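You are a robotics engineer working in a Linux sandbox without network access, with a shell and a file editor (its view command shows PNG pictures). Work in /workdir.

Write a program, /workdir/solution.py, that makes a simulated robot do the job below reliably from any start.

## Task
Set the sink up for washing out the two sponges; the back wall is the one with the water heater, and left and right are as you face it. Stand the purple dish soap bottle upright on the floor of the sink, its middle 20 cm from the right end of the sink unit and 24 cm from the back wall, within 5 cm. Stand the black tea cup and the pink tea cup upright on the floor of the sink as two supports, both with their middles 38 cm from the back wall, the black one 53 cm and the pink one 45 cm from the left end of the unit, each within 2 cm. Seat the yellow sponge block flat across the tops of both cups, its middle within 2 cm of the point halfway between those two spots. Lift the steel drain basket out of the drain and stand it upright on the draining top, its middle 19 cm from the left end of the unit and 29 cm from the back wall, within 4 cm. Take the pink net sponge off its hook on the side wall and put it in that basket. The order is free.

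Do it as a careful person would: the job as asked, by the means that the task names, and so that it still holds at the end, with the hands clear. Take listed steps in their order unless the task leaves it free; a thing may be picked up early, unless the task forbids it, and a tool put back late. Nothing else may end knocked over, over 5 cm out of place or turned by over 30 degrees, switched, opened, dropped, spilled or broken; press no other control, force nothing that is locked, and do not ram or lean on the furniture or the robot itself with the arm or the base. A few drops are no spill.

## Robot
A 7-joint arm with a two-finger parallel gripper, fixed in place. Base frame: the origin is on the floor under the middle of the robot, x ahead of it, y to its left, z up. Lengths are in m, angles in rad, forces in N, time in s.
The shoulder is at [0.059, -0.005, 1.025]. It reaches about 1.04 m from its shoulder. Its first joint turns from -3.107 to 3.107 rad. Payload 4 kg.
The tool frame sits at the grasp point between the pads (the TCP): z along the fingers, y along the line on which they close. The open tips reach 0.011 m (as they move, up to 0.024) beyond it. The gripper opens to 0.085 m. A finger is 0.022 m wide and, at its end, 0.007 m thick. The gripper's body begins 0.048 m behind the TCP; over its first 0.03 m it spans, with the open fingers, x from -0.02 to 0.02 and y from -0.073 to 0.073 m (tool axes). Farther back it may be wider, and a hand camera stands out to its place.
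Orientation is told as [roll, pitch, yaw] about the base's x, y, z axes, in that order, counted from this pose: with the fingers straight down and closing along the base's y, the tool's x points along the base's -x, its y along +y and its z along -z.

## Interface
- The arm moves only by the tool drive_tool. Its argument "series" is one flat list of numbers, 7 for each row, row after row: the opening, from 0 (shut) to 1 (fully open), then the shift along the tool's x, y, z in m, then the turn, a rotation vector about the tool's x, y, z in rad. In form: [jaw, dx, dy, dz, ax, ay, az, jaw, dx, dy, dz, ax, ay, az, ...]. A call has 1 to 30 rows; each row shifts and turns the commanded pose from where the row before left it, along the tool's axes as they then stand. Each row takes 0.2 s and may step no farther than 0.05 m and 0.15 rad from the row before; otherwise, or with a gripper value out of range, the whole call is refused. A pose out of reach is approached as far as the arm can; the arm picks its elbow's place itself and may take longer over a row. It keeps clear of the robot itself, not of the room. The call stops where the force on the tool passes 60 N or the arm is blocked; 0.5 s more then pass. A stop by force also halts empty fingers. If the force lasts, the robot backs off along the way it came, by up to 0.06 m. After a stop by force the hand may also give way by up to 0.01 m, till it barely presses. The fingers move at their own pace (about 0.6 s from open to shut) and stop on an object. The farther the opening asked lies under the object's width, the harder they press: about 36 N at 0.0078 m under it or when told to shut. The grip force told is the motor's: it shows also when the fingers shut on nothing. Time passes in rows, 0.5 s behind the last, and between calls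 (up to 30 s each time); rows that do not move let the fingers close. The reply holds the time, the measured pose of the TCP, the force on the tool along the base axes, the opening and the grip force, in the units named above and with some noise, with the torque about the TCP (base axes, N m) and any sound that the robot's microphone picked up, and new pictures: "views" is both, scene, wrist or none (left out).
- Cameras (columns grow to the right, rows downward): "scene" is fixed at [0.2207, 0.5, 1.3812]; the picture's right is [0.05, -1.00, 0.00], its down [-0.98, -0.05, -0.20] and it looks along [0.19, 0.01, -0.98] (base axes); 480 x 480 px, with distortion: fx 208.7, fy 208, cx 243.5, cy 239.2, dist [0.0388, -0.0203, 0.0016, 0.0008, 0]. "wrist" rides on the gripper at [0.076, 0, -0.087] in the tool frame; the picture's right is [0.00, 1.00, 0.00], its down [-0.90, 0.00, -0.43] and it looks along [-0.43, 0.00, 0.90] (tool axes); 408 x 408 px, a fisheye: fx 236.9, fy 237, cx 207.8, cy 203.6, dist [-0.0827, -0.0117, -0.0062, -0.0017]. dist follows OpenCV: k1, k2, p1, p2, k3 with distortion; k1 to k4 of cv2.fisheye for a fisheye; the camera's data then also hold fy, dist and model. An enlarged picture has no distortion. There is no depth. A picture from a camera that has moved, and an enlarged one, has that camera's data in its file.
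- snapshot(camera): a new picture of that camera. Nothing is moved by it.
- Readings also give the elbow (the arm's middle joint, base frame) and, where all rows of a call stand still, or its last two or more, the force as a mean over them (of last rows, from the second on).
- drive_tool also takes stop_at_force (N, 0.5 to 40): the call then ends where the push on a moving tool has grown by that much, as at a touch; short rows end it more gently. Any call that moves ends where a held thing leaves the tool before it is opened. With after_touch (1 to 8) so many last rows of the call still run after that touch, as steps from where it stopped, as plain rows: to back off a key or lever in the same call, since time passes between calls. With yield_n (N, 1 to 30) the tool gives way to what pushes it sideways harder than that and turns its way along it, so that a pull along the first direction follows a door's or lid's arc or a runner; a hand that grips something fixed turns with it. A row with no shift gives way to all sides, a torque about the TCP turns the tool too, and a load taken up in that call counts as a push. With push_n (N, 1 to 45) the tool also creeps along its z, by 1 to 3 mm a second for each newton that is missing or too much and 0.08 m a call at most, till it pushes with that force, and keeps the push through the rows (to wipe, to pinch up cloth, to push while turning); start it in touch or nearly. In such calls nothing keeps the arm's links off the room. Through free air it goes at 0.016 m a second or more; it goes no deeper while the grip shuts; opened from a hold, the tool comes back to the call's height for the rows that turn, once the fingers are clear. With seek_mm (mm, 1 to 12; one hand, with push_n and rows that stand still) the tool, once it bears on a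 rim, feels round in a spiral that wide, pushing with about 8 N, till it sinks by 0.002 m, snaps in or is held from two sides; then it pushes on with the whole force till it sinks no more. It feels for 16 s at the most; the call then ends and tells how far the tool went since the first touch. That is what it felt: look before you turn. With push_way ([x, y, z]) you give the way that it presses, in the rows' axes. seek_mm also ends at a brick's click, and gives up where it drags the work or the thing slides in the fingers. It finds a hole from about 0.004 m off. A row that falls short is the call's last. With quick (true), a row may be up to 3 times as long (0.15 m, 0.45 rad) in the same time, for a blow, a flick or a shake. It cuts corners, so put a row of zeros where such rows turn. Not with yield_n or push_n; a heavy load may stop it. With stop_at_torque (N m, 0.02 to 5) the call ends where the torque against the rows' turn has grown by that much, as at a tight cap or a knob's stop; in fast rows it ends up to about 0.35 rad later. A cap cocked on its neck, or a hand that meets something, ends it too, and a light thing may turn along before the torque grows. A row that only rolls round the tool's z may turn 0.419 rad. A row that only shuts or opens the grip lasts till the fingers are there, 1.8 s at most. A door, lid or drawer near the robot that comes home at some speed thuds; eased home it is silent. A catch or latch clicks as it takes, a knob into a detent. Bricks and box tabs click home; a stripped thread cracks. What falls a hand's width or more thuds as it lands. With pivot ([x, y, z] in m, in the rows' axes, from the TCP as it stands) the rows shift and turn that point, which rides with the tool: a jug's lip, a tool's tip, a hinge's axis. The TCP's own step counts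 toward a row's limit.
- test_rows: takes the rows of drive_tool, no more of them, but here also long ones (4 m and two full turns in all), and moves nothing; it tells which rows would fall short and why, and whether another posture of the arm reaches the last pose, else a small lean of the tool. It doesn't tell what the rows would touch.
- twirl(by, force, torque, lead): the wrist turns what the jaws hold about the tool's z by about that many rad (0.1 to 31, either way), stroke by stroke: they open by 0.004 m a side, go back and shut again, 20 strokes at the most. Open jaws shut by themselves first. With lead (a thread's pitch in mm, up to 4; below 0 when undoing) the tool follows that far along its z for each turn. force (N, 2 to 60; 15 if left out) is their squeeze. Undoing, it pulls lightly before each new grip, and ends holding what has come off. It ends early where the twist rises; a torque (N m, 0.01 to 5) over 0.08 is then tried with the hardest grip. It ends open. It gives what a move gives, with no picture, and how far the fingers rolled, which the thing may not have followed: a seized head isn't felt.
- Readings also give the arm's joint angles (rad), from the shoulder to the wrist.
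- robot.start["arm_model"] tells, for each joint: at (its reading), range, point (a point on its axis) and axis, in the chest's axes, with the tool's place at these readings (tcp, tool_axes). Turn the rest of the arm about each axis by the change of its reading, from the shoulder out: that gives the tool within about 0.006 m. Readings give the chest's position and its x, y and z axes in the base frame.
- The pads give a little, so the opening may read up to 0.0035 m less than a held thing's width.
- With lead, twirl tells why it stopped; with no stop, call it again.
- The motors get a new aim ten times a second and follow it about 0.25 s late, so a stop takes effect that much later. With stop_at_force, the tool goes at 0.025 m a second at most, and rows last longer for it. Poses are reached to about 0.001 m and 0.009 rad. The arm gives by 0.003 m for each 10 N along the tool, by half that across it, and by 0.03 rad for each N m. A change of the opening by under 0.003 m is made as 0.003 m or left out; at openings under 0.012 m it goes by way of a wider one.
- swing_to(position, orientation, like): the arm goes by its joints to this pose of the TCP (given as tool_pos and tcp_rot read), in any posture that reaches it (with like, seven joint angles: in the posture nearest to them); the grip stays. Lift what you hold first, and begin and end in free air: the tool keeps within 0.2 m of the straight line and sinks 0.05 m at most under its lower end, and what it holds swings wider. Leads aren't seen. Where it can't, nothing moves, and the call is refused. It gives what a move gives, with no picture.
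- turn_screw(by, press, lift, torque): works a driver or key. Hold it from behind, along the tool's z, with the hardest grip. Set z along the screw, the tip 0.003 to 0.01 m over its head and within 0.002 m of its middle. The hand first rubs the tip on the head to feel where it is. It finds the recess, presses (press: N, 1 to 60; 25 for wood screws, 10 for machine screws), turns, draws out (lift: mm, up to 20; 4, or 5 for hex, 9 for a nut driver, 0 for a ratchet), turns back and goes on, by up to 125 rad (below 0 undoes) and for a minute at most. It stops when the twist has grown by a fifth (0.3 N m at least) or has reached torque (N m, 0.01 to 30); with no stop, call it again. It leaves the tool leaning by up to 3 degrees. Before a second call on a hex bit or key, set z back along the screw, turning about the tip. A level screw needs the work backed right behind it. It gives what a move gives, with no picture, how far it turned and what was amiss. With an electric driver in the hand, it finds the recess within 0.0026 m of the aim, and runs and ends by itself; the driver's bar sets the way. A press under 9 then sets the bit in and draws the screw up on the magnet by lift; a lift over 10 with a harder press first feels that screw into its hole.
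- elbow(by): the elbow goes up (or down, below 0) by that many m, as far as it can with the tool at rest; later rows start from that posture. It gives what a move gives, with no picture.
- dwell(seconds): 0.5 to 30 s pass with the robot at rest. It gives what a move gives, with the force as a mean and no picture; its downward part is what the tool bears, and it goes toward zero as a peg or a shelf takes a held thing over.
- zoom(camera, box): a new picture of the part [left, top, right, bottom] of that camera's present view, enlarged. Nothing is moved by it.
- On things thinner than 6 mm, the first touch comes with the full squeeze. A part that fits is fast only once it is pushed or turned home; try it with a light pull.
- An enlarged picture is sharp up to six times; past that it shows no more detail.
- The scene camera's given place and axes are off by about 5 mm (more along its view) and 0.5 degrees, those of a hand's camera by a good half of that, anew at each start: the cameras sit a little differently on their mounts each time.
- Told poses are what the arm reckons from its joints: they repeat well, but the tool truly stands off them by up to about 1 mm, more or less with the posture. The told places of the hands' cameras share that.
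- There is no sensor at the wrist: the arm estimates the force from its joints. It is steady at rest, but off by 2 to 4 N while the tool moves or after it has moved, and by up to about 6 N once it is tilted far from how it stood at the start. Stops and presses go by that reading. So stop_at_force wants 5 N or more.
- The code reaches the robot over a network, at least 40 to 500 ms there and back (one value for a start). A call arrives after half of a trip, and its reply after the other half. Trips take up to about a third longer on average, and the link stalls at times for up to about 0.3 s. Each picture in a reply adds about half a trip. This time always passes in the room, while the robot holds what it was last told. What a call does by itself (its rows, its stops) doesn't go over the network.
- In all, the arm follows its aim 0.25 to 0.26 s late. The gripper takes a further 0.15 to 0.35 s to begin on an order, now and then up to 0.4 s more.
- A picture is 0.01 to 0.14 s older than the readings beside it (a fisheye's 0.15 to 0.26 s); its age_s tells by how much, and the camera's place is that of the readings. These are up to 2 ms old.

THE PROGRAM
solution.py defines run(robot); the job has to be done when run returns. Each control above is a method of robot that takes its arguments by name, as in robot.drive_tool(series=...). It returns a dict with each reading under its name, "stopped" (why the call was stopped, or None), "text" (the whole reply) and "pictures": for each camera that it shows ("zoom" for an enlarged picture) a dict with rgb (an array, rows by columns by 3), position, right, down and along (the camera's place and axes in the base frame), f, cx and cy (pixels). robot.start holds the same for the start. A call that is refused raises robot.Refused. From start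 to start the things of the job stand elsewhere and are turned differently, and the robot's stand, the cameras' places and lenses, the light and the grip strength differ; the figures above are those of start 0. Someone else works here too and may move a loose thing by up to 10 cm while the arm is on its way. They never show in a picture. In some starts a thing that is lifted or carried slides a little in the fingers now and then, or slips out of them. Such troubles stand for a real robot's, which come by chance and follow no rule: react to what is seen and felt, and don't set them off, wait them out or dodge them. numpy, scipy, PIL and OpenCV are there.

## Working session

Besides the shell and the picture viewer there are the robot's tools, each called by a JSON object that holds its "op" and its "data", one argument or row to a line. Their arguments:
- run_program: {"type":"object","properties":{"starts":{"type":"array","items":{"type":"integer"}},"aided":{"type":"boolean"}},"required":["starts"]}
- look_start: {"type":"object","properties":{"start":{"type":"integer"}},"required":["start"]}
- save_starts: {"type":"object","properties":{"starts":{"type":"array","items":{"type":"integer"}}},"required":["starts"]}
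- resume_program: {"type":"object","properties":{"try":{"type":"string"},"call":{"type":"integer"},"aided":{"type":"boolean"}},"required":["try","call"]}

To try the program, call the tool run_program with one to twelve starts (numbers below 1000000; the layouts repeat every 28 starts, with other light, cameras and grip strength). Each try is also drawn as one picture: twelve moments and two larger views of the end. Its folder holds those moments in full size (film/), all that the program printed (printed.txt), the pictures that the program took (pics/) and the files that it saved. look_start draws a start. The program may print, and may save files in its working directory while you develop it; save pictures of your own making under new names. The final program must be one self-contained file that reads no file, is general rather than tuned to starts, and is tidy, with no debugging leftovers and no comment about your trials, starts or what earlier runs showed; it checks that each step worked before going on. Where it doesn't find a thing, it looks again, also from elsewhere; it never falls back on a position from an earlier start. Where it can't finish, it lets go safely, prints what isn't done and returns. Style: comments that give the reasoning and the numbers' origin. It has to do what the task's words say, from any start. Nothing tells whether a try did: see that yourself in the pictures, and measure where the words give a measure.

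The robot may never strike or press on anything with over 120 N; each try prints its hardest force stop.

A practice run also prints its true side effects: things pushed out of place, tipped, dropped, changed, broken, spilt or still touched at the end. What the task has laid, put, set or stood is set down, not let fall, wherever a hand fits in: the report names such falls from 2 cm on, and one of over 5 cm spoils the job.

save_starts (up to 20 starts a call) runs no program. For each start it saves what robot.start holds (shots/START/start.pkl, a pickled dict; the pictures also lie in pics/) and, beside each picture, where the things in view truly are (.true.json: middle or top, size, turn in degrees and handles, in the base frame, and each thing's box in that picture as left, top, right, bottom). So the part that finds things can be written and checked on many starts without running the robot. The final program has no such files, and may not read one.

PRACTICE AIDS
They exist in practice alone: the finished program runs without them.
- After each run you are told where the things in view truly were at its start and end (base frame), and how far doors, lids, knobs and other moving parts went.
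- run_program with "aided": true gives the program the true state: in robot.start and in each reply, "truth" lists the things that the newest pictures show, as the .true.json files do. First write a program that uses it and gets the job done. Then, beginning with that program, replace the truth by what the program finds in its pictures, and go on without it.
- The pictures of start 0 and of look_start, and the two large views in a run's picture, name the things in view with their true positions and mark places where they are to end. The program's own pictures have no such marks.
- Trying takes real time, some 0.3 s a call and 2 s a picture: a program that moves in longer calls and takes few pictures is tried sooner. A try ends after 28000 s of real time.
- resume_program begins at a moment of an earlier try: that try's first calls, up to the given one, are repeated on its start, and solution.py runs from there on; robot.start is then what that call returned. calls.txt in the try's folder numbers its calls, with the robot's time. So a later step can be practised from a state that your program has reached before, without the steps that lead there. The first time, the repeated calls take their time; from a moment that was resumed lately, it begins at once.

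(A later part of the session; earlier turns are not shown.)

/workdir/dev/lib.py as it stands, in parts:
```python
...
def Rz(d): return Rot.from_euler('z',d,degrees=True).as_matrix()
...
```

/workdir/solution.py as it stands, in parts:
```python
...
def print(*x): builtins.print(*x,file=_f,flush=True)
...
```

{"op": "run_program", "data": {
  "starts": [1,2,3,4,5,6,7,8],
  "aided": true
}}

```text
start 1: the program ran to its end; ended at 196 s after 135 calls; force stops 0; side effects: none; picture: runs/007_start1/film.png
truly, at the start (base frame, m): dish soap bottle middle [0.118, 0.767, 0.894], turned 49.0 degrees; sink bowl top [0.52, 0.385, 0.64], turned -45.0 degrees; tea cup middle [0.065, 0.692, 0.839], turned 52.0 degrees; tea cup middle [0.225, 0.564, 0.839], turned 112.0 degrees; kitchen sponge middle [0.551, 0.241, 0.655]; drain basket middle [0.556, 0.417, 0.588], turned -25.0 degrees; draining top top [0.162, 0.686, 0.8], turned -45.0 degrees; net sponge middle [0.697, 0.101, 1.163], turned -40.0 degrees; heater outlet lever middle [0.549, 0.444, 0.94], turned to 0.0 degrees (shut 0.0, open 70.0); heater outlet hose middle [0.518, 0.559, 0.988], turned to 0.0 degrees (shut 0.0, open 40.0); heater ignition button middle [0.486, 0.628, 1.093], slid to -0.0 (shut 0.0, open 0.005); heater temperature dial middle [0.497, 0.639, 1.093], turned to 100.0 degrees (shut 0.0, open 200.0); heater capacity slider middle [0.494, 0.683, 1.018], slid to 0.032 (shut 0.0, open 0.032); cold tap spout middle [0.711, 0.45, 0.922], turned to 0.0 degrees (shut 0.0, open 100.0); heater water valve middle [0.69, 0.576, 1.049], turned to 180.0 degrees (shut 0.0, open 180.0); cold tap handle middle [0.728, 0.538, 1.042], turned to 0.0 degrees (shut 0.0, open 150.0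)
truly, at the end (base frame, m): dish soap bottle middle [0.678, 0.325, 0.734], turned 4.0 degrees; sink bowl top [0.52, 0.385, 0.64], turned -45.0 degrees; tea cup middle [0.397, 0.408, 0.679], turned 73.0 degrees; tea cup middle [0.34, 0.466, 0.679], turned 131.0 degrees; kitchen sponge middle [0.368, 0.437, 0.733]; drain basket middle [0.221, 0.714, 0.838], turned -24.0 degrees; draining top top [0.162, 0.686, 0.8], turned -45.0 degrees; net sponge middle [0.211, 0.691, 0.879], turned 71.0 degrees; heater outlet lever middle [0.549, 0.444, 0.94], turned to 0.0 degrees (shut 0.0, open 70.0); heater outlet hose middle [0.518, 0.559, 0.988], turned to 0.0 degrees (shut 0.0, open 40.0); heater ignition button middle [0.486, 0.628, 1.093], slid to -0.0 (shut 0.0, open 0.005); heater temperature dial middle [0.497, 0.639, 1.093], turned to 100.0 degrees (shut 0.0, open 200.0); cold tap spout middle [0.711, 0.45, 0.922], turned to 0.0 degrees (shut 0.0, open 100.0); heater water valve middle [0.69, 0.576, 1.049], turned to 180.0 degrees (shut 0.0, open 180.0); cold tap handle middle [0.728, 0.538, 1.042], turned to 0.0 degrees (shut 0.0, open 150.0); heater battery drawer middle [0.427, 0.816, 1.076], slid to 0.0 (shut 0.0, open 0.085)
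truly, parts that move: heater outlet lever turns from 0 (shut) to 70 (open) degrees: 0 at the start, 0 to 0 on the way, 0 at the end; heater outlet hose turns from 0 (shut) to 40 (open) degrees: 0 at the start, 0 to 0 on the way, 0 at the end; heater ignition button slides from 0 (shut) to 5 (open) mm: -0 at the start, -0 to -0 on the way, -0 at the end; heater temperature dial turns from 0 (shut) to 200 (open) degrees: 100 at the start, 100 to 100 on the way, 100 at the end; heater capacity slider slides from 0 (shut) to 32 (open) mm: 32 at the start, 32 to 32 on the way, 32 at the end; cold tap spout turns from 0 (shut) to 100 (open) degrees: 0 at the start, 0 to 0 on the way, 0 at the end; heater water valve turns from 0 (shut) to 180 (open) degrees: 180 at the start, 180 to 180 on the way, 180 at the end; cold tap handle turns from 0 (shut) to 150 (open) degrees: 0 at the start, 0 to 0 on the way, 0 at the end

start 2: the program ran to its end; ended at 172 s after 135 calls; force stops 0; side effects: none; picture: runs/007_start2/film.png
truly, at the start (base frame, m): dish soap bottle middle [0.136, 0.646, 0.894], turned -36.0 degrees; sink bowl top [0.485, 0.279, 0.64], turned -45.0 degrees; tea cup middle [0.035, 0.573, 0.839], turned -45.0 degrees; tea cup middle [0.116, 0.505, 0.839], turned 2.0 degrees; kitchen sponge middle [0.516, 0.134, 0.655]; drain basket middle [0.52, 0.311, 0.588], turned -25.0 degrees; draining top top [0.127, 0.58, 0.8], turned -45.0 degrees; net sponge middle [0.662, -0.005, 1.163], turned -40.0 degrees; heater outlet lever middle [0.513, 0.338, 0.94], turned to 0.0 degrees (shut 0.0, open 70.0); heater outlet hose middle [0.483, 0.453, 0.988], turned to 0.0 degrees (shut 0.0, open 40.0); cold tap spout middle [0.676, 0.344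, 0.922], turned to 0.0 degrees (shut 0.0, open 100.0); heater ignition button middle [0.451, 0.522, 1.093], slid to -0.0 (shut 0.0, open 0.005); heater temperature dial middle [0.462, 0.533, 1.093], turned to 100.0 degrees (shut 0.0, open 200.0); cold tap handle middle [0.693, 0.431, 1.042], turned to 0.0 degrees (shut 0.0, open 150.0); heater water valve middle [0.655, 0.47, 1.049], turned to 180.0 degrees (shut 0.0, open 180.0); heater capacity slider middle [0.459, 0.576, 1.018], slid to 0.032 (shut 0.0, open 0.032)
truly, at the end (base frame, m): dish soap bottle middle [0.65, 0.23, 0.734], turned -77.0 degrees; sink bowl top [0.485, 0.279, 0.64], turned -45.0 degrees; tea cup middle [0.359, 0.304, 0.679], turned -22.0 degrees; tea cup middle [0.302, 0.36, 0.679], turned 21.0 degrees; kitchen sponge middle [0.331, 0.331, 0.733]; drain basket middle [0.186, 0.607, 0.838], turned -24.0 degrees; draining top top [0.127, 0.58, 0.8], turned -45.0 degrees; net sponge middle [0.177, 0.585, 0.879], turned 69.0 degrees; heater outlet lever middle [0.513, 0.338, 0.94], turned to 0.0 degrees (shut 0.0, open 70.0); heater outlet hose middle [0.483, 0.453, 0.988], turned to 0.0 degrees (shut 0.0, open 40.0); heater ignition button middle [0.451, 0.522, 1.093], slid to -0.0 (shut 0.0, open 0.005); heater temperature dial middle [0.462, 0.533, 1.093], turned to 100.0 degrees (shut 0.0, open 200.0); heater capacity slider middle [0.459, 0.576, 1.018], slid to 0.032 (shut 0.0, open 0.032); cold tap spout middle [0.676, 0.344, 0.922], turned to 0.0 degrees (shut 0.0, open 100.0); heater water valve middle [0.655, 0.47, 1.049], turned to 180.0 degrees (shut 0.0, open 180.0); cold tap handle middle [0.693, 0.431, 1.042], turned to 0.0 degrees (shut 0.0, open 150.0)
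truly, parts that move: heater outlet lever turns from 0 (shut) to 70 (open) degrees: 0 at the start, 0 to 0 on the way, 0 at the end; heater outlet hose turns from 0 (shut) to 40 (open) degrees: 0 at the start, 0 to 0 on the way, 0 at the end; cold tap spout turns from 0 (shut) to 100 (open) degrees: 0 at the start, 0 to 0 on the way, 0 at the end; heater ignition button slides from 0 (shut) to 5 (open) mm: -0 at the start, -0 to -0 on the way, -0 at the end; heater temperature dial turns from 0 (shut) to 200 (open) degrees: 100 at the start, 100 to 100 on the way, 100 at the end; cold tap handle turns from 0 (shut) to 150 (open) degrees: 0 at the start, 0 to 0 on the way, 0 at the end; heater water valve turns from 0 (shut) to 180 (open) degrees: 180 at the start, 180 to 180 on the way, 180 at the end; heater capacity slider slides from 0 (shut) to 32 (open) mm: 32 at the start, 32 to 32 on the way, 32 at the end

start 3: the program ran to its end; ended at 197 s after 135 calls; force stops 0; side effects: none; picture: runs/007_start3/film.png
truly, at the start (base frame, m): dish soap bottle middle [0.139, 0.751, 0.894], turned 101.0 degrees; sink bowl top [0.556, 0.349, 0.64], turned -45.0 degrees; tea cup middle [0.072, 0.68, 0.839], turned 38.0 degrees; tea cup middle [0.231, 0.565, 0.839], turned 129.0 degrees; kitchen sponge middle [0.587, 0.205, 0.655]; drain basket middle [0.591, 0.382, 0.588], turned -25.0 degrees; draining top top [0.198, 0.651, 0.8], turned -45.0 degrees; heater outlet hose middle [0.553, 0.523, 0.988], turned to 0.0 degrees (shut 0.0, open 40.0); heater outlet lever middle [0.584, 0.409, 0.94], turned to 0.0 degrees (shut 0.0, open 70.0); heater ignition button middle [0.522, 0.593, 1.093], slid to -0.0 (shut 0.0, open 0.005); heater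 temperature dial middle [0.533, 0.603, 1.093], turned to 100.0 degrees (shut 0.0, open 200.0); heater capacity slider middle [0.53, 0.647, 1.018], slid to 0.032 (shut 0.0, open 0.032)
truly, at the end (base frame, m): dish soap bottle middle [0.712, 0.289, 0.734], turned 56.0 degrees; sink bowl top [0.556, 0.349, 0.64], turned -45.0 degrees; tea cup middle [0.069, 0.584, 0.839], turned 35.0 degrees; tea cup middle [0.374, 0.43, 0.679], turned 128.0 degrees; kitchen sponge middle [0.453, 0.32, 0.655]; drain basket middle [0.256, 0.679, 0.838], turned -25.0 degrees; draining top top [0.198, 0.651, 0.8], turned -45.0 degrees; net sponge middle [0.241, 0.648, 0.877], turned 71.0 degrees; heater outlet lever middle [0.584, 0.409, 0.94], turned to 0.0 degrees (shut 0.0, open 70.0); heater outlet hose middle [0.553, 0.523, 0.988], turned to 0.0 degrees (shut 0.0, open 40.0); heater ignition button middle [0.522, 0.593, 1.093], slid to -0.0 (shut 0.0, open 0.005); heater temperature dial middle [0.533, 0.603, 1.093], turned to 100.0 degrees (shut 0.0, open 200.0); heater capacity slider middle [0.53, 0.647, 1.018], slid to 0.032 (shut 0.0, open 0.032); cold tap spout middle [0.746, 0.415, 0.922], turned to 0.0 degrees (shut 0.0, open 100.0); heater water valve middle [0.725, 0.54, 1.049], turned to 180.0 degrees (shut 0.0, open 180.0); cold tap handle middle [0.764, 0.502, 1.042], turned to 0.0 degrees (shut 0.0, open 150.0)
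truly, parts that move: heater outlet hose turns from 0 (shut) to 40 (open) degrees: 0 at the start, 0 to 0 on the way, 0 at the end; heater outlet lever turns from 0 (shut) to 70 (open) degrees: 0 at the start, 0 to 0 on the way, 0 at the end; heater ignition button slides from 0 (shut) to 5 (open) mm: -0 at the start, -0 to -0 on the way, -0 at the end; heater temperature dial turns from 0 (shut) to 200 (open) degrees: 100 at the start, 100 to 100 on the way, 100 at the end; heater capacity slider slides from 0 (shut) to 32 (open) mm: 32 at the start, 32 to 32 on the way, 32 at the end; heater battery drawer slides from 0 (shut) to 85 (open) mm: 0 at the start, 0 to 0 on the way, 0 at the end; heater water valve turns from 0 (shut) to 180 (open) degrees: 180 at the start, 180 to 180 on the way, 180 at the end; cold tap spout turns from 0 (shut) to 100 (open) degrees: 0 at the start, 0 to 0 on the way, 0 at the end

start 4: the program ran to its end; ended at 168 s after 135 calls; force stops 0; side effects: none; picture: runs/007_start4/film.png
truly, at the start (base frame, m): dish soap bottle middle [0.141, 0.66, 0.894], turned -36.0 degrees; sink bowl top [0.52, 0.314, 0.64], turned -45.0 degrees; tea cup middle [0.089, 0.6, 0.839], turned 117.0 degrees; tea cup middle [0.177, 0.53, 0.839], turned -45.0 degrees; kitchen sponge middle [0.551, 0.17, 0.655]; drain basket middle [0.556, 0.346, 0.588], turned -25.0 degrees; draining top top [0.163, 0.615, 0.8], turned -45.0 degrees; net sponge middle [0.698, 0.03, 1.163], turned -40.0 degrees; heater outlet hose middle [0.518, 0.488, 0.988], turned to 0.0 degrees (shut 0.0, open 40.0); heater ignition button middle [0.487, 0.557, 1.093], slid to -0.0 (shut 0.0, open 0.005); heater temperature dial middle [0.497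, 0.568, 1.093], turned to 100.0 degrees (shut 0.0, open 200.0); heater capacity slider middle [0.494, 0.612, 1.018], slid to 0.032 (shut 0.0, open 0.032); cold tap spout middle [0.711, 0.379, 0.922], turned to 0.0 degrees (shut 0.0, open 100.0); heater water valve middle [0.69, 0.505, 1.049], turned to 180.0 degrees (shut 0.0, open 180.0); cold tap handle middle [0.728, 0.467, 1.042], turned to 0.0 degrees (shut 0.0, open 150.0); heater battery drawer middle [0.427, 0.745, 1.076], slid to 0.0 (shut 0.0, open 0.085)
truly, at the end (base frame, m): dish soap bottle middle [0.679, 0.254, 0.734], turned -82.0 degrees; sink bowl top [0.52, 0.314, 0.64], turned -45.0 degrees; tea cup middle [0.397, 0.338, 0.679], turned 136.0 degrees; tea cup middle [0.339, 0.395, 0.679], turned -24.0 degrees; kitchen sponge middle [0.368, 0.366, 0.733]; drain basket middle [0.217, 0.645, 0.838], turned -21.0 degrees; draining top top [0.163, 0.615, 0.8], turned -45.0 degrees; net sponge middle [0.209, 0.623, 0.879], turned 68.0 degrees; heater outlet lever middle [0.549, 0.373, 0.94], turned to 0.0 degrees (shut 0.0, open 70.0); heater outlet hose middle [0.518, 0.488, 0.988], turned to 0.0 degrees (shut 0.0, open 40.0); heater ignition button middle [0.487, 0.557, 1.093], slid to -0.0 (shut 0.0, open 0.005); heater temperature dial middle [0.497, 0.568, 1.093], turned to 100.0 degrees (shut 0.0, open 200.0); cold tap spout middle [0.711, 0.379, 0.922], turned to 0.0 degrees (shut 0.0, open 100.0); heater water valve middle [0.69, 0.505, 1.049], turned to 180.0 degrees (shut 0.0, open 180.0); cold tap handle middle [0.728, 0.467, 1.042], turned to 0.0 degrees (shut 0.0, open 150.0); heater battery drawer middle [0.427, 0.745, 1.076], slid to 0.0 (shut 0.0, open 0.085)
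truly, parts that move: heater outlet hose turns from 0 (shut) to 40 (open) degrees: 0 at the start, 0 to 0 on the way, 0 at the end; heater ignition button slides from 0 (shut) to 5 (open) mm: -0 at the start, -0 to -0 on the way, -0 at the end; heater temperature dial turns from 0 (shut) to 200 (open) degrees: 100 at the start, 100 to 100 on the way, 100 at the end; heater capacity slider slides from 0 (shut) to 32 (open) mm: 32 at the start, 32 to 32 on the way, 32 at the end; cold tap spout turns from 0 (shut) to 100 (open) degrees: 0 at the start, 0 to 0 on the way, 0 at the end; heater water valve turns from 0 (shut) to 180 (open) degrees: 180 at the start, 180 to 180 on the way, 180 at the end; cold tap handle turns from 0 (shut) to 150 (open) degrees: 0 at the start, 0 to 0 on the way, 0 at the end; heater battery drawer slides from 0 (shut) to 85 (open) mm: 0 at the start, 0 to 0 on the way, 0 at the end

start 5: the program ran to its end; ended at 221 s after 135 calls; force stops 0; side effects: none; picture: runs/007_start5/film.png
truly, at the start (base frame, m): dish soap bottle middle [0.202, 0.677, 0.894], turned 89.0 degrees; sink bowl top [0.556, 0.279, 0.64], turned -45.0 degrees; tea cup middle [0.126, 0.538, 0.839], turned 116.0 degrees; tea cup middle [0.23, 0.485, 0.839], turned 126.0 degrees; kitchen sponge middle [0.587, 0.135, 0.655]; drain basket middle [0.591, 0.311, 0.588], turned -25.0 degrees; draining top top [0.198, 0.58, 0.8], turned -45.0 degrees; net sponge middle [0.733, -0.005, 1.163], turned -40.0 degrees; heater ignition button middle [0.522, 0.522, 1.093], slid to -0.0 (shut 0.0, open 0.005); heater temperature dial middle [0.532, 0.533, 1.093], turned to 100.0 degrees (shut 0.0, open 200.0); heater outlet hose middle [0.553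, 0.453, 0.988], turned to 0.0 degrees (shut 0.0, open 40.0); heater outlet lever middle [0.584, 0.338, 0.94], turned to 0.0 degrees (shut 0.0, open 70.0); heater battery drawer middle [0.462, 0.71, 1.076], slid to 0.0 (shut 0.0, open 0.085); spare gas cock middle [0.366, 0.766, 0.897], turned to 0.0 degrees (shut 0.0, open 90.0)
truly, at the end (base frame, m): dish soap bottle middle [0.714, 0.22, 0.734], turned 42.0 degrees; sink bowl top [0.556, 0.279, 0.64], turned -45.0 degrees; tea cup middle [0.431, 0.304, 0.679], turned 126.0 degrees; tea cup middle [0.374, 0.359, 0.679], turned 150.0 degrees; kitchen sponge middle [0.404, 0.332, 0.733]; drain basket middle [0.255, 0.608, 0.838], turned -24.0 degrees; draining top top [0.198, 0.58, 0.8], turned -45.0 degrees; net sponge middle [0.245, 0.585, 0.879], turned 70.0 degrees; heater outlet lever middle [0.584, 0.338, 0.94], turned to 0.0 degrees (shut 0.0, open 70.0); heater outlet hose middle [0.553, 0.453, 0.988], turned to 0.0 degrees (shut 0.0, open 40.0); heater ignition button middle [0.522, 0.522, 1.093], slid to -0.0 (shut 0.0, open 0.005); heater temperature dial middle [0.532, 0.533, 1.093], turned to 100.0 degrees (shut 0.0, open 200.0); cold tap spout middle [0.746, 0.344, 0.922], turned to 0.0 degrees (shut 0.0, open 100.0); heater water valve middle [0.725, 0.47, 1.049], turned to 180.0 degrees (shut 0.0, open 180.0); cold tap handle middle [0.764, 0.432, 1.042], turned to 0.0 degrees (shut 0.0, open 150.0); heater battery drawer middle [0.462, 0.71, 1.076], slid to 0.0 (shut 0.0, open 0.085)
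truly, parts that move: heater ignition button slides from 0 (shut) to 5 (open) mm: -0 at the start, -0 to -0 on the way, -0 at the end; heater temperature dial turns from 0 (shut) to 200 (open) degrees: 100 at the start, 100 to 100 on the way, 100 at the end; heater outlet hose turns from 0 (shut) to 40 (open) degrees: 0 at the start, 0 to 0 on the way, 0 at the end; heater outlet lever turns from 0 (shut) to 70 (open) degrees: 0 at the start, 0 to 0 on the way, 0 at the end; heater battery drawer slides from 0 (shut) to 85 (open) mm: 0 at the start, 0 to 0 on the way, 0 at the end; spare gas cock turns from 0 (shut) to 90 (open) degrees: 0 at the start, 0 to 0 on the way, 0 at the end; heater water valve turns from 0 (shut) to 180 (open) degrees: 180 at the start, 180 to 180 on the way, 180 at the end; cold tap spout turns from 0 (shut) to 100 (open) degrees: 0 at the start, 0 to 0 on the way, 0 at the end

start 6: the program ran to its end; ended at 136 s after 118 calls; force stops 0; side effects: strainer was dropped, not set down; picture: runs/007_start6/film.png
truly, at the start (base frame, m): dish soap bottle middle [0.062, 0.704, 0.894], turned 132.0 degrees; sink bowl top [0.52, 0.314, 0.64], turned -45.0 degrees; tea cup middle [0.03, 0.631, 0.839], turned 157.0 degrees; tea cup middle [0.177, 0.53, 0.839], turned -45.0 degrees; kitchen sponge middle [0.551, 0.17, 0.655]; drain basket middle [0.556, 0.346, 0.588], turned -25.0 degrees; draining top top [0.163, 0.615, 0.8], turned -45.0 degrees; net sponge middle [0.698, 0.03, 1.163], turned -40.0 degrees; heater outlet lever middle [0.549, 0.373, 0.94], turned to 0.0 degrees (shut 0.0, open 70.0)
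truly, at the end (base frame, m): dish soap bottle middle [0.062, 0.704, 0.894], turned 132.0 degrees; sink bowl top [0.52, 0.314, 0.64], turned -45.0 degrees; tea cup middle [0.03, 0.631, 0.839], turned 157.0 degrees; tea cup middle [0.177, 0.53, 0.839], turned -45.0 degrees; kitchen sponge middle [0.551, 0.17, 0.655]; drain basket middle [0.403, 0.367, 0.678], turned -28.0 degrees; draining top top [0.163, 0.615, 0.8], turned -45.0 degrees; net sponge middle [0.701, 0.027, 1.163], turned -42.0 degrees; cold tap spout middle [0.711, 0.379, 0.922], turned to 0.0 degrees (shut 0.0, open 100.0); cold tap handle middle [0.728, 0.467, 1.042], turned to 0.0 degrees (shut 0.0, open 150.0); heater water valve middle [0.69, 0.505, 1.049], turned to 180.0 degrees (shut 0.0, open 180.0); heater outlet hose middle [0.518, 0.488, 0.988], turned to 0.0 degrees (shut 0.0, open 40.0)
truly, parts that move: heater outlet lever turns from 0 (shut) to 70 (open) degrees: 0 at the start, 0 to 0 on the way, 0 at the end; heater outlet hose turns from 0 (shut) to 40 (open) degrees: 0 at the start, 0 to 0 on the way, 0 at the end; heater ignition button slides from 0 (shut) to 5 (open) mm: -0 at the start, -0 to -0 on the way, -0 at the end; heater temperature dial turns from 0 (shut) to 200 (open) degrees: 100 at the start, 100 to 100 on the way, 100 at the end; heater capacity slider slides from 0 (shut) to 32 (open) mm: 32 at the start, 32 to 32 on the way, 32 at the end; heater water valve turns from 0 (shut) to 180 (open) degrees: 180 at the start, 180 to 180 on the way, 180 at the end; cold tap spout turns from 0 (shut) to 100 (open) degrees: 0 at the start, 0 to 0 on the way, 0 at the end; cold tap handle turns from 0 (shut) to 150 (open) degrees: 0 at the start, 0 to 0 on the way, 0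 at the end
LEFT time_s: 133.2 tool_pos: [0.6046, 0.1052, 1.1506] tcp_rot: [- 0.0377 []

start 7: the program ran to its end; ended at 218 s after 135 calls; force stops 0; side effects: none; picture: runs/007_start7/film.png
truly, at the start (base frame, m): dish soap bottle middle [0.116, 0.694, 0.894], turned -82.0 degrees; sink bowl top [0.485, 0.35, 0.64], turned -45.0 degrees; tea cup middle [0.013, 0.663, 0.839], turned -101.0 degrees; tea cup middle [0.141, 0.566, 0.839], turned -45.0 degrees; kitchen sponge middle [0.516, 0.205, 0.655]; drain basket middle [0.52, 0.382, 0.588], turned -25.0 degrees; draining top top [0.127, 0.651, 0.8], turned -45.0 degrees; net sponge middle [0.662, 0.066, 1.163], turned -40.0 degrees; heater ignition button middle [0.451, 0.593, 1.093], slid to -0.0 (shut 0.0, open 0.005); heater outlet hose middle [0.483, 0.523, 0.988], turned to 0.0 degrees (shut 0.0, open 40.0); heater temperature dial middle [0.462, 0.604, 1.093], turned to 100.0 degrees (shut 0.0, open 200.0); heater capacity slider middle [0.459, 0.647, 1.018], slid to 0.032 (shut 0.0, open 0.032); heater outlet lever middle [0.513, 0.409, 0.94], turned to 0.0 degrees (shut 0.0, open 70.0); heater battery drawer middle [0.392, 0.781, 1.076], slid to 0.0 (shut 0.0, open 0.085); spare gas cock middle [0.295, 0.836, 0.897], turned to 0.0 degrees (shut 0.0, open 90.0)
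truly, at the end (base frame, m): dish soap bottle middle [0.644, 0.293, 0.734], turned -127.0 degrees; sink bowl top [0.485, 0.35, 0.64], turned -45.0 degrees; tea cup middle [0.361, 0.374, 0.679], turned -82.0 degrees; tea cup middle [0.303, 0.43, 0.679], turned -25.0 degrees; kitchen sponge middle [0.331, 0.401, 0.733]; drain basket middle [0.185, 0.68, 0.838], turned -24.0 degrees; draining top top [0.127, 0.651, 0.8], turned -45.0 degrees; net sponge middle [0.169, 0.65, 0.877], turned 70.0 degrees; heater outlet lever middle [0.513, 0.409, 0.94], turned to 0.0 degrees (shut 0.0, open 70.0); heater outlet hose middle [0.483, 0.523, 0.988], turned to 0.0 degrees (shut 0.0, open 40.0); heater ignition button middle [0.451, 0.593, 1.093], slid to -0.0 (shut 0.0, open 0.005); heater temperature dial middle [0.462, 0.604, 1.093], turned to 100.0 degrees (shut 0.0, open 200.0); heater capacity slider middle [0.459, 0.647, 1.018], slid to 0.032 (shut 0.0, open 0.032); cold tap spout middle [0.675, 0.415, 0.922], turned to 0.0 degrees (shut 0.0, open 100.0); heater water valve middle [0.655, 0.54, 1.049], turned to 180.0 degrees (shut 0.0, open 180.0); cold tap handle middle [0.693, 0.502, 1.042], turned to 0.0 degrees (shut 0.0, open 150.0)
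truly, parts that move: heater ignition button slides from 0 (shut) to 5 (open) mm: -0 at the start, -0 to -0 on the way, -0 at the end; heater outlet hose turns from 0 (shut) to 40 (open) degrees: 0 at the start, 0 to 0 on the way, 0 at the end; heater temperature dial turns from 0 (shut) to 200 (open) degrees: 100 at the start, 100 to 100 on the way, 100 at the end; heater capacity slider slides from 0 (shut) to 32 (open) mm: 32 at the start, 32 to 32 on the way, 32 at the end; heater outlet lever turns from 0 (shut) to 70 (open) degrees: 0 at the start, 0 to 0 on the way, 0 at the end; heater battery drawer slides from 0 (shut) to 85 (open) mm: 0 at the start, 0 to 0 on the way, 0 at the end; spare gas cock turns from 0 (shut) to 90 (open) degrees: 0 at the start, 0 to 0 on the way, 0 at the end; heater water valve turns from 0 (shut) to 180 (open) degrees: 180 at the start, 180 to 180 on the way, 180 at the end

start 8: the program ran to its end; ended at 190 s after 135 calls; force stops 0; side effects: none; picture: runs/007_start8/film.png
truly, at the start (base frame, m): dish soap bottle middle [0.15, 0.59, 0.894], turned -76.0 degrees; sink bowl top [0.52, 0.243, 0.64], turned -45.0 degrees; tea cup middle [0.07, 0.537, 0.839], turned -45.0 degrees; tea cup middle [0.206, 0.413, 0.839], turned 66.0 degrees; kitchen sponge middle [0.551, 0.099, 0.655]; drain basket middle [0.556, 0.276, 0.588], turned -25.0 degrees; draining top top [0.162, 0.545, 0.8], turned -45.0 degrees; heater outlet hose middle [0.518, 0.417, 0.988], turned to 0.0 degrees (shut 0.0, open 40.0); heater battery drawer middle [0.427, 0.675, 1.076], slid to 0.0 (shut 0.0, open 0.085); spare gas cock middle [0.33, 0.73, 0.897], turned to 0.0 degrees (shut 0.0, open 90.0); heater gas cock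 middle [0.268, 0.792, 1.007], turned to 90.0 degrees (shut 0.0, open 90.0); microfibre cloth middle [0.274, 0.677, 1.404], its own corners [[0.25, 0.599, 1.324], [0.307, 0.74, 1.332], [0.295, 0.751, 1.337], [0.23, 0.61, 1.341]], 9% lying open; microfibre cloth middle [0.274, 0.676, 1.408], its own corners [[0.275, 0.595, 1.33], [0.309, 0.737, 1.329], [0.285, 0.747, 1.332], [0.217, 0.624, 1.34]], 15% lying open; drain lid middle [0.25, 0.771, 0.813], turned -20.0 degrees
truly, at the end (base frame, m): dish soap bottle middle [0.678, 0.183, 0.734], turned -121.0 degrees; sink bowl top [0.52, 0.243, 0.64], turned -45.0 degrees; tea cup middle [0.396, 0.267, 0.679], turned -24.0 degrees; tea cup middle [0.339, 0.324, 0.679], turned 86.0 degrees; kitchen sponge middle [0.366, 0.295, 0.733]; drain basket middle [0.22, 0.572, 0.838], turned -25.0 degrees; net sponge middle [0.21, 0.548, 0.879], turned 70.0 degrees; heater outlet lever middle [0.549, 0.303, 0.94], turned to 0.0 degrees (shut 0.0, open 70.0); cold tap spout middle [0.711, 0.309, 0.922], turned to 0.0 degrees (shut 0.0, open 100.0); heater battery drawer middle [0.427, 0.675, 1.076], slid to 0.0 (shut 0.0, open 0.085); spare gas cock middle [0.33, 0.73, 0.897], turned to 0.0 degrees (shut 0.0, open 90.0)
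truly, parts that move: heater outlet hose turns from 0 (shut) to 40 (open) degrees: 0 at the start, 0 to 0 on the way, 0 at the end; heater battery drawer slides from 0 (shut) to 85 (open) mm: 0 at the start, 0 to 0 on the way, 0 at the end; spare gas cock turns from 0 (shut) to 90 (open) degrees: 0 at the start, 0 to 0 on the way, 0 at the end; heater gas cock turns from 0 (shut) to 90 (open) degrees: 90 at the start, 90 to 90 on the way, 90 at the end; heater capacity slider slides from 0 (shut) to 32 (open) mm: 32 at the start, 32 to 32 on the way, 32 at the end; heater outlet lever turns from 0 (shut) to 70 (open) degrees: 0 at the start, 0 to 0 on the way, 0 at the end; cold tap spout turns from 0 (shut) to 100 (open) degrees: 0 at the start, 0 to 0 on the way, 0 at the end; cold tap handle turns from 0 (shut) to 150 (open) degrees: 0 at the start, 0 to 0 on the way, 0 at the end
```

```bash
cd /workdir; sed -e 's/rot err//; s/ elb.*\]//' runs/007_start6/out.txt | head -14| cut -c1-260; echo; grep -E 'again|TRUE tea|grip' runs/007_start3/out.txt | cut -c1-160 | head -22; for s in 1 2 4 5 7 8; do echo == $s; grep -E 'TRUE' runs/007_start$s/out.txt | awk '{print}' | grep -E 'rel tcp \[ ?-?0\.0[01]' | sed -e 's/   TRUE //; s/\[[^]]*\]//' | cut -c1-100 | tr -s ' ' | sed -E 's/\[0\.[0-9]+, [0-9.]+\] rel tcp//' | tr '\n' ';' ; echo; done
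```

```text
move [-0.2  -0.12  1.07] err [ 0.0633 -0.0255 -0.0053]  0.124 F [ 0.1414 -0.8485 -1.1   ] gap 0.0853 0.1 q [3.063, -0.588, 1.621, 1.567, 0.583, 1.543, 1.031] 
move [-0.33 -0.12  1.07] err [ 0.0183 -0.0018  0.0005]  0.088 F [-0.0707 -0.6364 -2.7   ] gap 0.0853 0.1 q [3.063, -0.452, 1.587, 1.791, 0.394, 0.89, 0.192] 
[-0.5996 -0.0481  0.894 ] [array([-0.5706, -0.1223,  0.839 ]), array([-0.3953, -0.0898,  0.839 ])]
move [-0.5591 -0.0886  1.0499] err [ 0.2472 -0.0323  0.0204]  0.208 F [-1.1314 -1.8385 -2.1   ] gap 0.0853 0.1 q [3.068, -0.452, 1.59, 1.789, 0.394, 0.89, 0.192] 
again [-0.5996 -0.0481  0.894 ]
move [-0.5591 -0.0886  1.0499] err [ 0.2464 -0.0317  0.0215]  0.203 F [-0.495  -1.4849 -1.7   ] gap 0.0853 0.2 q [3.06, -0.452, 1.583, 1.794, 0.394, 0.88, 0.192] 
move [-0.5956 -0.0521  0.9762] err [ 0.282  -0.0678  0.0952]  0.197 F [-0.3536 -0.2121 -3.    ] gap 0.0853 0.1 q [3.065, -0.443, 1.59, 1.796, 0.396, 0.874, 0.183] 
grip 0.0 33.4 [-0.3536  0.0707 -3.    ] None
move [-0.5956 -0.0521  1.0012] err [ 0.281  -0.0674  0.0702]  0.192 F [-1.2021  0.0707 -2.4   ] gap 0.0 32.7 q [3.058, -0.445, 1.585, 1.801, 0.396, 0.862, 0.183] 
   TRUE dish soap bottle [-0.5996 -0.0481  0.894 ] 0 132.0 [0.8, 0.989] rel tcp [-0.2851  0.0714 -0.1774]
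time_s: 15.3
tool_pos: [0.2132, 0.452, 1.0715]
tcp_rot: [0.033, 0.497, -1.401]
wrist_force: [-0.9, 0.8, -2.4]

again [-0.5791 -0.0106  0.894 ]
grip 0.0275 27.8 [1.4849 0.7778 2.7   ] None
grip 0.0676 0.1 [ 0.3536 -0.495   1.3   ] None
again [-0.3719 -0.082   0.839 ]
grip 0.0623 27.7 [ 0.6364 -0.0707  4.2   ] None
   TRUE tea cup [-0.5763 -0.1082  0.839 ] 0 38.0 [0.8, 0.878] rel tcp [-0.2052 -0.0257 -0.0486]
   TRUE tea cup [-0.3726 -0.0813  0.869 ] 0 108.0 [0.83, 0.909] rel tcp [-0.0016  0.0011 -0.0186]
   TRUE tea cup [-0.5763 -0.1082  0.839 ] 0 38.0 [0.8, 0.878] rel tcp [-0.3898 -0.0379 -0.0503]
   TRUE tea cup [-0.1874 -0.07    0.87  ] 0 128.0 [0.831, 0.909] rel tcp [-0.0008  0.0003 -0.0193]
grip 0.0853 0.0 [1.0607 0.6364 4.1   ] None
   TRUE tea cup [-0.5763 -0.1082  0.839 ] 0 38.0 [0.8, 0.878] rel tcp [-0.4335 -0.0298  0.0499]
   TRUE tea cup [-0.186  -0.0714  0.679 ] 0 128.0 [0.64, 0.718] rel tcp [-0.0432  0.007  -0.1101]
again [-0.5763 -0.1082  0.839 ]
grip 0.0 22.5 [ 1.6971 -0.9899  1.3   ] None
   TRUE tea cup [-0.5105 -0.1782  0.839 ] 0 35.0 [0.8, 0.878] rel tcp [ 0.0655 -0.0697 -0.0489]
   TRUE tea cup [-0.186  -0.0714  0.679 ] 0 128.0 [0.64, 0.718] rel tcp [ 0.39    0.0371 -0.2089]
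   TRUE tea cup [-0.5105 -0.1782  0.839 ] 0 35.0 [0.8, 0.878] rel tcp [-0.4039 -0.1058 -0.0487]
   TRUE tea cup [-0.186  -0.0714  0.679 ] 0 128.0 [0.64, 0.718] rel tcp [-0.0793  0.001  -0.2087]
grip 0.0853 0.1 [2.192  0.2121 3.5   ] None
   TRUE tea cup [-0.5105 -0.1782  0.839 ] 0 35.0 [0.8, 0.878] rel tcp [-0.447  -0.0996  0.0493]
   TRUE tea cup [-0.186  -0.0714  0.679 ] 0 128.0 [0.64, 0.718] rel tcp [-0.1225  0.0072 -0.1107]
grip 0.0035 23.2 [0.1414 0.7071 4.7   ] None
== 1
dish soap bottle 0 49.0  [-0.0042 0.0044 -0.0828];dish soap bottle 0 4.0  [ 0.0007 0.0058 -0.0825];dish soap bottle 0 4.0  [ 0.0002 0.0636 -0.1648];tea cup 0 112.0  [-0.0003 -0.0001 -0.0191];tea cup 0 53.0  [ 0.0006 -0.0005 -0.0195];tea cup 1 73.0  [ 0.0011 0.0001 -0.0196];drain basket 1 -25.0  [-0.0005 0.0028 -0.0448];drain basket 0 -25.0  [-0.0004 0.0019 -0.0445];drain basket 0 -25.0  [-0.01 0.0313 -0.1386];net sponge 1 -40.0 [1.089, 1.237] rel tcp [ 0.0086 0.0003 -0.0218];net sponge 16 -36.0 [1.107, 1.262] rel tcp [ 0.0064 -0.0001 -0.0231];net sponge 17 74.0  [-0.0013 0.0054 -0.0228];net sponge 13 74.0  [-0.0018 0.006 -0.023 ];kitchen sponge None None None rel tcp [ 0.001 -0.0006 -0.0091];kitchen sponge None None None rel tcp [ 0.0011 -0.0003 -0.0084];kitchen sponge None None None rel tcp [-0.0001 0.0009 -0.2052];
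== 2
dish soap bottle 0 -36.0  [-0.0045 0.0041 -0.1071];dish soap bottle 4 -77.0  [-0.0013 0.012 -0.1063];dish soap bottle 0 -77.0  [-0.0027 0.0761 -0.1645];tea cup 0 21.0  [-0.0014 -0.0008 -0.0182];tea cup 0 -43.0  [ 0.0001 -0.0006 -0.0185];tea cup 1 -23.0  [-0.0004 -0.0006 -0.0176];drain basket 0 -25.0  [-0.0008 0.0018 -0.0448];drain basket 0 -25.0  [-0.0001 0.0016 -0.0448];drain basket 0 -25.0  [-0.009 0.0303 -0.1416];net sponge 1 -40.0 [1.089, 1.236] rel tcp [ 0.0081 0.0005 -0.0225];net sponge 18 -38.0 [1.107, 1.262] rel tcp [ 0.0062 0.0002 -0.0228];net sponge 19 72.0  [-0.0018 0.0065 -0.022 ];net sponge 14 71.0  [-0.0019 0.0062 -0.0219];kitchen sponge None None None rel tcp [-0.0023 -0.0011 -0.0087];kitchen sponge None None None rel tcp [-0.0013 -0.0013 -0.008 ];kitchen sponge None None None rel tcp [-0.0004 -0.0011 -0.205 ];
== 4
dish soap bottle 0 -37.0  [-0.0042 0.004 -0.0827];dish soap bottle 0 -82.0  [ 0.0001 0.0053 -0.0828];dish soap bottle 0 -82.0  [ 0.0008 0.0643 -0.1643];tea cup 0 -45.0  [-0.0016 0.0012 -0.0198];tea cup 0 -25.0  [-0.001 0.0011 -0.0193];tea cup 0 116.0  [ 0.0001 0.0001 -0.0189];tea cup 0 136.0  [ 0.0016 0. -0.0179];drain basket 0 -24.0  [-0.0025 0.0023 -0.0455];drain basket 0 -24.0  [-0.0013 0.0025 -0.0455];drain basket 0 -25.0  [-0.0146 0.0303 -0.1418];net sponge 1 -40.0 [1.09, 1.238] rel tcp [ 0.0087 0.0002 -0.0197];net sponge 18 -37.0 [1.106, 1.263] rel tcp [ 0.0069 -0.0004 -0.023 ];net sponge 18 73.0  [-0.0021 0.0065 -0.0232];net sponge 15 73.0  [-0.0028 0.0066 -0.0225];kitchen sponge None None None rel tcp [ 0.0001 -0.0004 -0.0094];kitchen sponge None None None rel tcp [-0.0003 -0.0001 -0.0093];kitchen sponge None None None rel tcp [-0.0001 -0.0001 -0.2055];
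== 5
dish soap bottle 0 89.0  [-0.0048 0.0042 -0.082 ];dish soap bottle 1 42.0  [-0.0003 0.0064 -0.0825];dish soap bottle 0 42.0  [ 0.0004 0.0646 -0.1636];tea cup 0 126.0  [-0.0002 -0.0002 -0.0189];tea cup 1 149.0  [ 0.0002 -0.0002 -0.0184];tea cup 1 107.0  [ 0.0004 0.0002 -0.0494];tea cup 0 127.0  [-0.0006 0. -0.0489];drain basket 0 -25.0  [-0.0013 0.0032 -0.0451];drain basket 1 -25.0  [-0.0016 0.004 -0.0494];drain basket 0 -25.0  [-0.0126 0.0318 -0.1409];net sponge 1 -40.0 [1.089, 1.237] rel tcp [ 0.0079 0.0001 -0.0223];net sponge 17 -39.0 [1.107, 1.261] rel tcp [ 0.0069 -0.0001 -0.0225];net sponge 15 72.0  [-0.0007 0.004 -0.0234];net sponge 13 72.0  [-0.0015 0.0037 -0.0233];kitchen sponge None None None rel tcp [ 0.0003 0.0003 -0.0095];kitchen sponge None None None rel tcp [ 0.0003 0.0003 -0.0098];kitchen sponge None None None rel tcp [ 0.0016 0.0001 -0.2054];
== 7
dish soap bottle 0 -81.0  [-0.0064 0.0036 -0.0815];dish soap bottle 0 -127.0  [-0.0011 0.0068 -0.0811];dish soap bottle 0 -127.0  [-0.0018 0.0669 -0.1631];tea cup 0 -45.0  [ 0.0002 -0.0012 -0.0194];tea cup 1 -25.0  [-0.0001 0.0003 -0.0197];tea cup 0 -102.0  [ 0.0004 -0.0012 -0.0197];tea cup 0 -82.0  [-0.0001 0.0001 -0.0189];drain basket 0 -25.0  [-0.0008 0.0029 -0.0442];drain basket 0 -25.0  [-0.0004 0.0021 -0.0445];drain basket 0 -25.0  [-0.0105 0.0288 -0.1419];net sponge 1 -41.0 [1.089, 1.237] rel tcp [ 0.0074 0.0011 -0.0228];net sponge 6 -40.0 [1.108, 1.259] rel tcp [ 0.0071 0.0002 -0.0231];net sponge 6 70.0  [-0.0031 0.0066 -0.0219];net sponge 6 70.0  [-0.0037 0.0063 -0.0228];kitchen sponge None None None rel tcp [-0.0003 0.0004 -0.0079];kitchen sponge None None None rel tcp [-0.0003 -0.001 -0.0082];kitchen sponge None None None rel tcp [ 0.0006 -0.0019 -0.2038];
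== 8
dish soap bottle 1 -76.0  [-0.0038 0.0035 -0.0824];dish soap bottle 1 -121.0  [ 0.0004 0.0057 -0.0819];dish soap bottle 0 -121.0  [ 0.0003 0.0638 -0.1639];tea cup 0 66.0  [ 0.0009 0.0009 -0.0187];tea cup 0 86.0  [ 0.0002 0.0001 -0.0191];tea cup 0 -24.0  [-0.0001 0.0008 -0.0188];drain basket 0 -25.0  [-0.0022 0.0029 -0.0453];drain basket 0 -25.0  [-0.0017 0.0018 -0.0448];drain basket 0 -25.0  [-0.0096 0.0291 -0.1407];net sponge 2 -41.0 [1.089, 1.237] rel tcp [ 0.0076 0.001 -0.0223];net sponge 15 -38.0 [1.109, 1.263] rel tcp [ 0.0069 0.0002 -0.0219];net sponge 15 72.0  [-0.0029 0.006 -0.0217];net sponge 14 72.0  [-0.0019 0.0066 -0.022 ];kitchen sponge None None None rel tcp [-0.0001 -0.0001 -0.0088];kitchen sponge None None None rel tcp [ 0.0008 -0.0006 -0.0085];kitchen sponge None None None rel tcp [-0.0012 -0.0004 -0.2053];
```

```bash
cd /workdir; python3 - <<'E'
import pickle,json,numpy as np
exec(open('dev/lib.py').read())
for s in range(28):
    st=pickle.load(open(f'shots/{s}/start.pkl','rb'))
    o=[t for t in json.load(open(f'shots/{s}/pics/000_wrist.true.json'))['things'] if t['name']=='sink bowl'][0]['top']; o=np.array([o[0],o[1],0])
    print(s,st['joint angles'],'elbow',(Rz(45)@(st['elbow']-o)).round(2),'tcp',(Rz(45)@(st['tool_pos']-o)).round(2))
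E
grep -B3 -A12 'left the tool' runs/007_start6/out.txt | cut -c1-200 | tail -22; grep -n -A1 'again' runs/007_start2/out.txt | head -0; sed -n 5,9p runs/007_start2/out.txt | cut -c1-150; grep -A12 'grip 0.06' runs/007_start5/out.txt | grep -E '^(move|grip)'| sed -n 9,16p | sed -e 's/rot err//; s/ q \[.*elb.*\]//' | cut -c1-150
```

```text
0 [-0.176, 0.6, -0.829, 1.415, 0.445, 1.319, 2.464] elbow [ 0.14 -0.42  1.38] tcp [ 0.17 -0.12  0.99]
1 [0.836, 0.471, -0.023, 1.367, 0.01, 1.304, 2.283] elbow [-0.06 -0.41  1.4 ] tcp [-0.09 -0.1   1.01]
2 [-0.161, 0.349, -0.796, 1.714, 0.271, 1.192, 2.433] elbow [ 0.01 -0.42  1.42] tcp [ 0.03 -0.13  1.  ]
3 [1.04, 0.293, -0.003, 1.52, 0.0, 1.326, 2.096] elbow [-0.13 -0.48  1.43] tcp [-0.21 -0.18  1.04]
4 [0.867, 0.312, 0.0, 1.663, 0.0, 1.166, 2.269] elbow [-0.11 -0.42  1.42] tcp [-0.14 -0.13  0.99]
5 [1.168, 0.283, 0.07, 1.398, -0.019, 1.463, 2.044] elbow [-0.19 -0.44  1.43] tcp [-0.29 -0.14  1.08]
6 [2.203, -0.901, 1.312, 1.656, 0.874, 1.717, 2.279] elbow [ 0.22 -0.59  1.29] tcp [ 0.19 -0.28  1.03]
7 [1.382, 0.335, 0.009, 1.475, -0.003, 1.328, 1.768] elbow [-0.13 -0.43  1.42] tcp [-0.3  -0.18  1.04]
8 [1.307, 0.311, 0.009, 1.407, -0.002, 1.424, 1.845] elbow [-0.21 -0.38  1.42] tcp [-0.37 -0.12  1.07]
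9 [1.243, 0.353, -0.096, 1.552, 0.035, 1.239, 1.798] elbow [-0.16 -0.47  1.42] tcp [-0.33 -0.22  1.01]
10 [-0.834, 0.672, -1.602, 1.471, 0.675, 1.667, 2.442] elbow [ 0.15 -0.52  1.36] tcp [ 0.17 -0.21  1.08]
11 [0.401, 0.23, -0.332, 1.499, 0.075, 1.424, 2.407] elbow [-0.11 -0.51  1.44] tcp [-0.1  -0.2   1.08]
12 [1.082, 0.291, 0.0, 1.611, 0.0, 1.239, 2.059] elbow [-0.13 -0.43  1.43] tcp [-0.23 -0.15  1.02]
13 [-0.099, 0.527, -0.784, 1.182, 0.365, 1.567, 2.527] elbow [ 0.06 -0.42  1.39] tcp [ 0.11 -0.11  1.08]
14 [1.674, 0.426, -0.072, 1.52, 0.033, 1.197, 1.391] elbow [-0.18 -0.43  1.41] tcp [-0.43 -0.27  0.98]
15 [0.223, 0.483, -0.48, 1.251, 0.216, 1.457, 2.461] elbow [-0.05 -0.34  1.4 ] tcp [-0.02 -0.03  1.05]
16 [1.243, 0.351, -0.054, 1.573, 0.021, 1.218, 1.84] elbow [-0.21 -0.36  1.42] tcp [-0.36 -0.11  1.  ]
17 [-0.742, 0.452, -1.131, 1.611, 0.417, 1.347, 2.695] elbow [ 0.08 -0.55  1.41] tcp [ 0.17 -0.26  1.03]
18 [2.142, -0.749, 1.429, 1.616, 0.742, 1.632, 2.436] elbow [ 0.17 -0.6   1.34] tcp [ 0.19 -0.28  1.05]
19 [0.801, 0.269, -0.005, 1.415, 0.003, 1.454, 2.335] elbow [-0.15 -0.44  1.43] tcp [-0.16 -0.12  1.08]
20 [-0.372, 0.649, -0.958, 1.435, 0.534, 1.333, 2.527] elbow [ 0.18 -0.45  1.36] tcp [ 0.23 -0.15  0.98]
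21 [1.361, 0.251, 0.016, 1.491, -0.005, 1.4, 1.794] elbow [-0.16 -0.46  1.43] tcp [-0.33 -0.2   1.07]
22 [1.637, 0.159, -0.003, 1.588, 0.0, 1.395, 1.506] elbow [-0.15 -0.5   1.44] tcp [-0.39 -0.3   1.08]
23 [1.086, 0.332, -0.002, 1.618, 0.0, 1.19, 2.054] elbow [-0.09 -0.41  1.42] tcp [-0.18 -0.14  1.  ]
24 [-0.396, 0.642, -0.951, 1.429, 0.525, 1.337, 2.562] elbow [ 0.08 -0.46  1.36] tcp [ 0.14 -0.16  0.99]
25 [-0.663, 0.415, -1.339, 1.517, 0.405, 1.527, 2.466] elbow [ 0.06 -0.59  1.41] tcp [ 0.09 -0.28  1.09]
26 [0.475, 0.51, -0.288, 1.41, 0.147, 1.241, 2.365] elbow [-0.04 -0.31  1.39] tcp [-0.04 -0.01  0.98]
27 [1.025, 0.208, -0.012, 1.681, 0.002, 1.253, 2.105] elbow [-0.07 -0.46  1.44] tcp [-0.15 -0.18  1.03]
move [ 0.272 -0.075  1.205] err [ 0.0021 -0.0012  0.0039] rot err 0.015 F [5.374  0.4243 4.5   ] gap 0.0405 6.1 q [3.011, -0.686, 1.861, 1.332, 1.698, 1.819, -1.71] elb [ 0.0961 -0.3775  1.354 ] 
   TRUE net sponge [ 0.2779 -0.0757  1.183 ] 35 -36.0 [1.106, 1.259] rel tcp [ 0.0038  0.0006 -0.0259]
move [ 0.15 -0.1   1.1 ] err [0.0575 0.0122 0.0506] rot err 0.008 F [ 1.2728 -0.2828 -1.    ] gap 0.0377 0.1 q [3.058, -0.737, 1.784, 1.548, 1.663, 1.943, -1.967] elb [ 0.1004 -0.3578  1.341 ] stopped
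time_s: 133.2
tool_pos: [0.6046, 0.1052, 1.1506]
tcp_rot: [-0.012, 1.049, 2.351]
wrist_force: [0.7, -1.1, -1.0]
ft_torque: [0.01, -0.12, -0.01]
finger_gap: 0.0377
grasp_force: 0.1
joint angles: [3.058, -0.737, 1.784, 1.548, 1.663, 1.943, -1.967]
elbow: [0.338, -0.01, 1.341]
joints allow a turn about the tool's z of: [1.047, -4.887]
chest position: [0.0002, 0.0, 1.0248]
chest axes: [[1.0, -0.0001, 0.0], [0.0001, 1.0, 0.0], [0.0, 0.0, 1.0]]
stopped in row 3: the held thing left the tool; the commanded pose is now the measured one
   TRUE dish soap bottle [-0.5996 -0.0481  0.894 ] 0 132.0 [0.8, 0.989] rel tcp [-0.8071  0.0397 -0.2566]
   TRUE tea cup [-0.5706 -0.1223  0.839 ] 0 157.0 [0.8, 0.878] rel tcp [-0.7781 -0.0345 -0.3116]
   TRUE tea cup [-0.3953 -0.0898  0.839 ] 0 -45.0 [0.8, 0.878] rel tcp [-0.6027 -0.002  -0.3116]
   TRUE drain basket [-0.1202 -0.0453  0.678 ] 0 -28.0 [0.64, 0.717] rel tcp [-0.3277  0.0426 -0.4726]
   TRUE net sponge [ 0.3309 -0.075   1.163 ] 1 -42.0 [1.09, 1.236] rel tcp [0.1235 0.0129 0.0124]
   TRUE kitchen sponge [ 0.1237 -0.0799  0.655 ] None None None rel tcp [-0.0837  0.0079 -0.4956]
again [-0.5063  0.0127  0.894 ]
move [-0.4657 -0.0278  1.0499] err [ 0.0005 -0.0004 -0.0001] rot err 0.004 F [ 1.3435 -0.7778 -2.1   ] gap 0.0853 0.0 q [1.115, 0.333, -0.365, 1.655, 
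move [-0.5022  0.0087  0.9762] err [-0.0002  0.0001  0.0001] rot err 0.004 F [ 0.3536  0.495  -2.    ] gap 0.0853 0.0 q [1.232, 0.517, -0.258, 1.62, 0
grip 0.028 22.9 [2.687  2.1213 0.1   ] None
move [-0.5022  0.0087  1.0012] err [-0.0009 -0.     -0.0001] rot err 0.003 F [ 1.6971 -0.9899  0.6   ] gap 0.0192 0.0 q [1.23, 0.49, -0.267, 1.571, 0.
move [-0.3762 -0.0849  0.888 ] err [0.0002 0.0002 0.0009]  0.003 F [ 0.3536 -0.6364 -0.4   ] gap 0.0652 34.8 
move [-0.185 -0.071  0.888] err [ 0.0002 -0.0002 -0.0016]  0.007 F [-0.7071 -1.2728  0.1   ] gap 0.0648 33.1 
move [-0.185 -0.071  0.718] err [-0.0005 -0.0005  0.0004]  0.006 F [-0.9899 -0.7071 -0.7   ] gap 0.0648 33.9 
move [-0.185 -0.071  0.694] err [-0.0001 -0.0008  0.0039]  0.009 F [-0.0707 -1.3435  2.6   ] gap 0.0648 34.0 stopped in row 13: the force on the tool 
grip 0.0848 0.0 [-0.0707 -0.9192  1.9   ] None
move [-0.1434 -0.0783  0.7886] err [ 0.0002 -0.0001  0.0004]  0.005 F [-0.9192  0.495   0.    ] gap 0.0848 0.1 
grip 0.0648 34.6 [-0.1414 -0.5657  0.9   ] None
move [-0.4872 -0.1209  0.888 ] err [0.0004 0.0005 0.0004]  0.006 F [-1.4849  0.0707  0.3   ] gap 0.0632 34.1 
```

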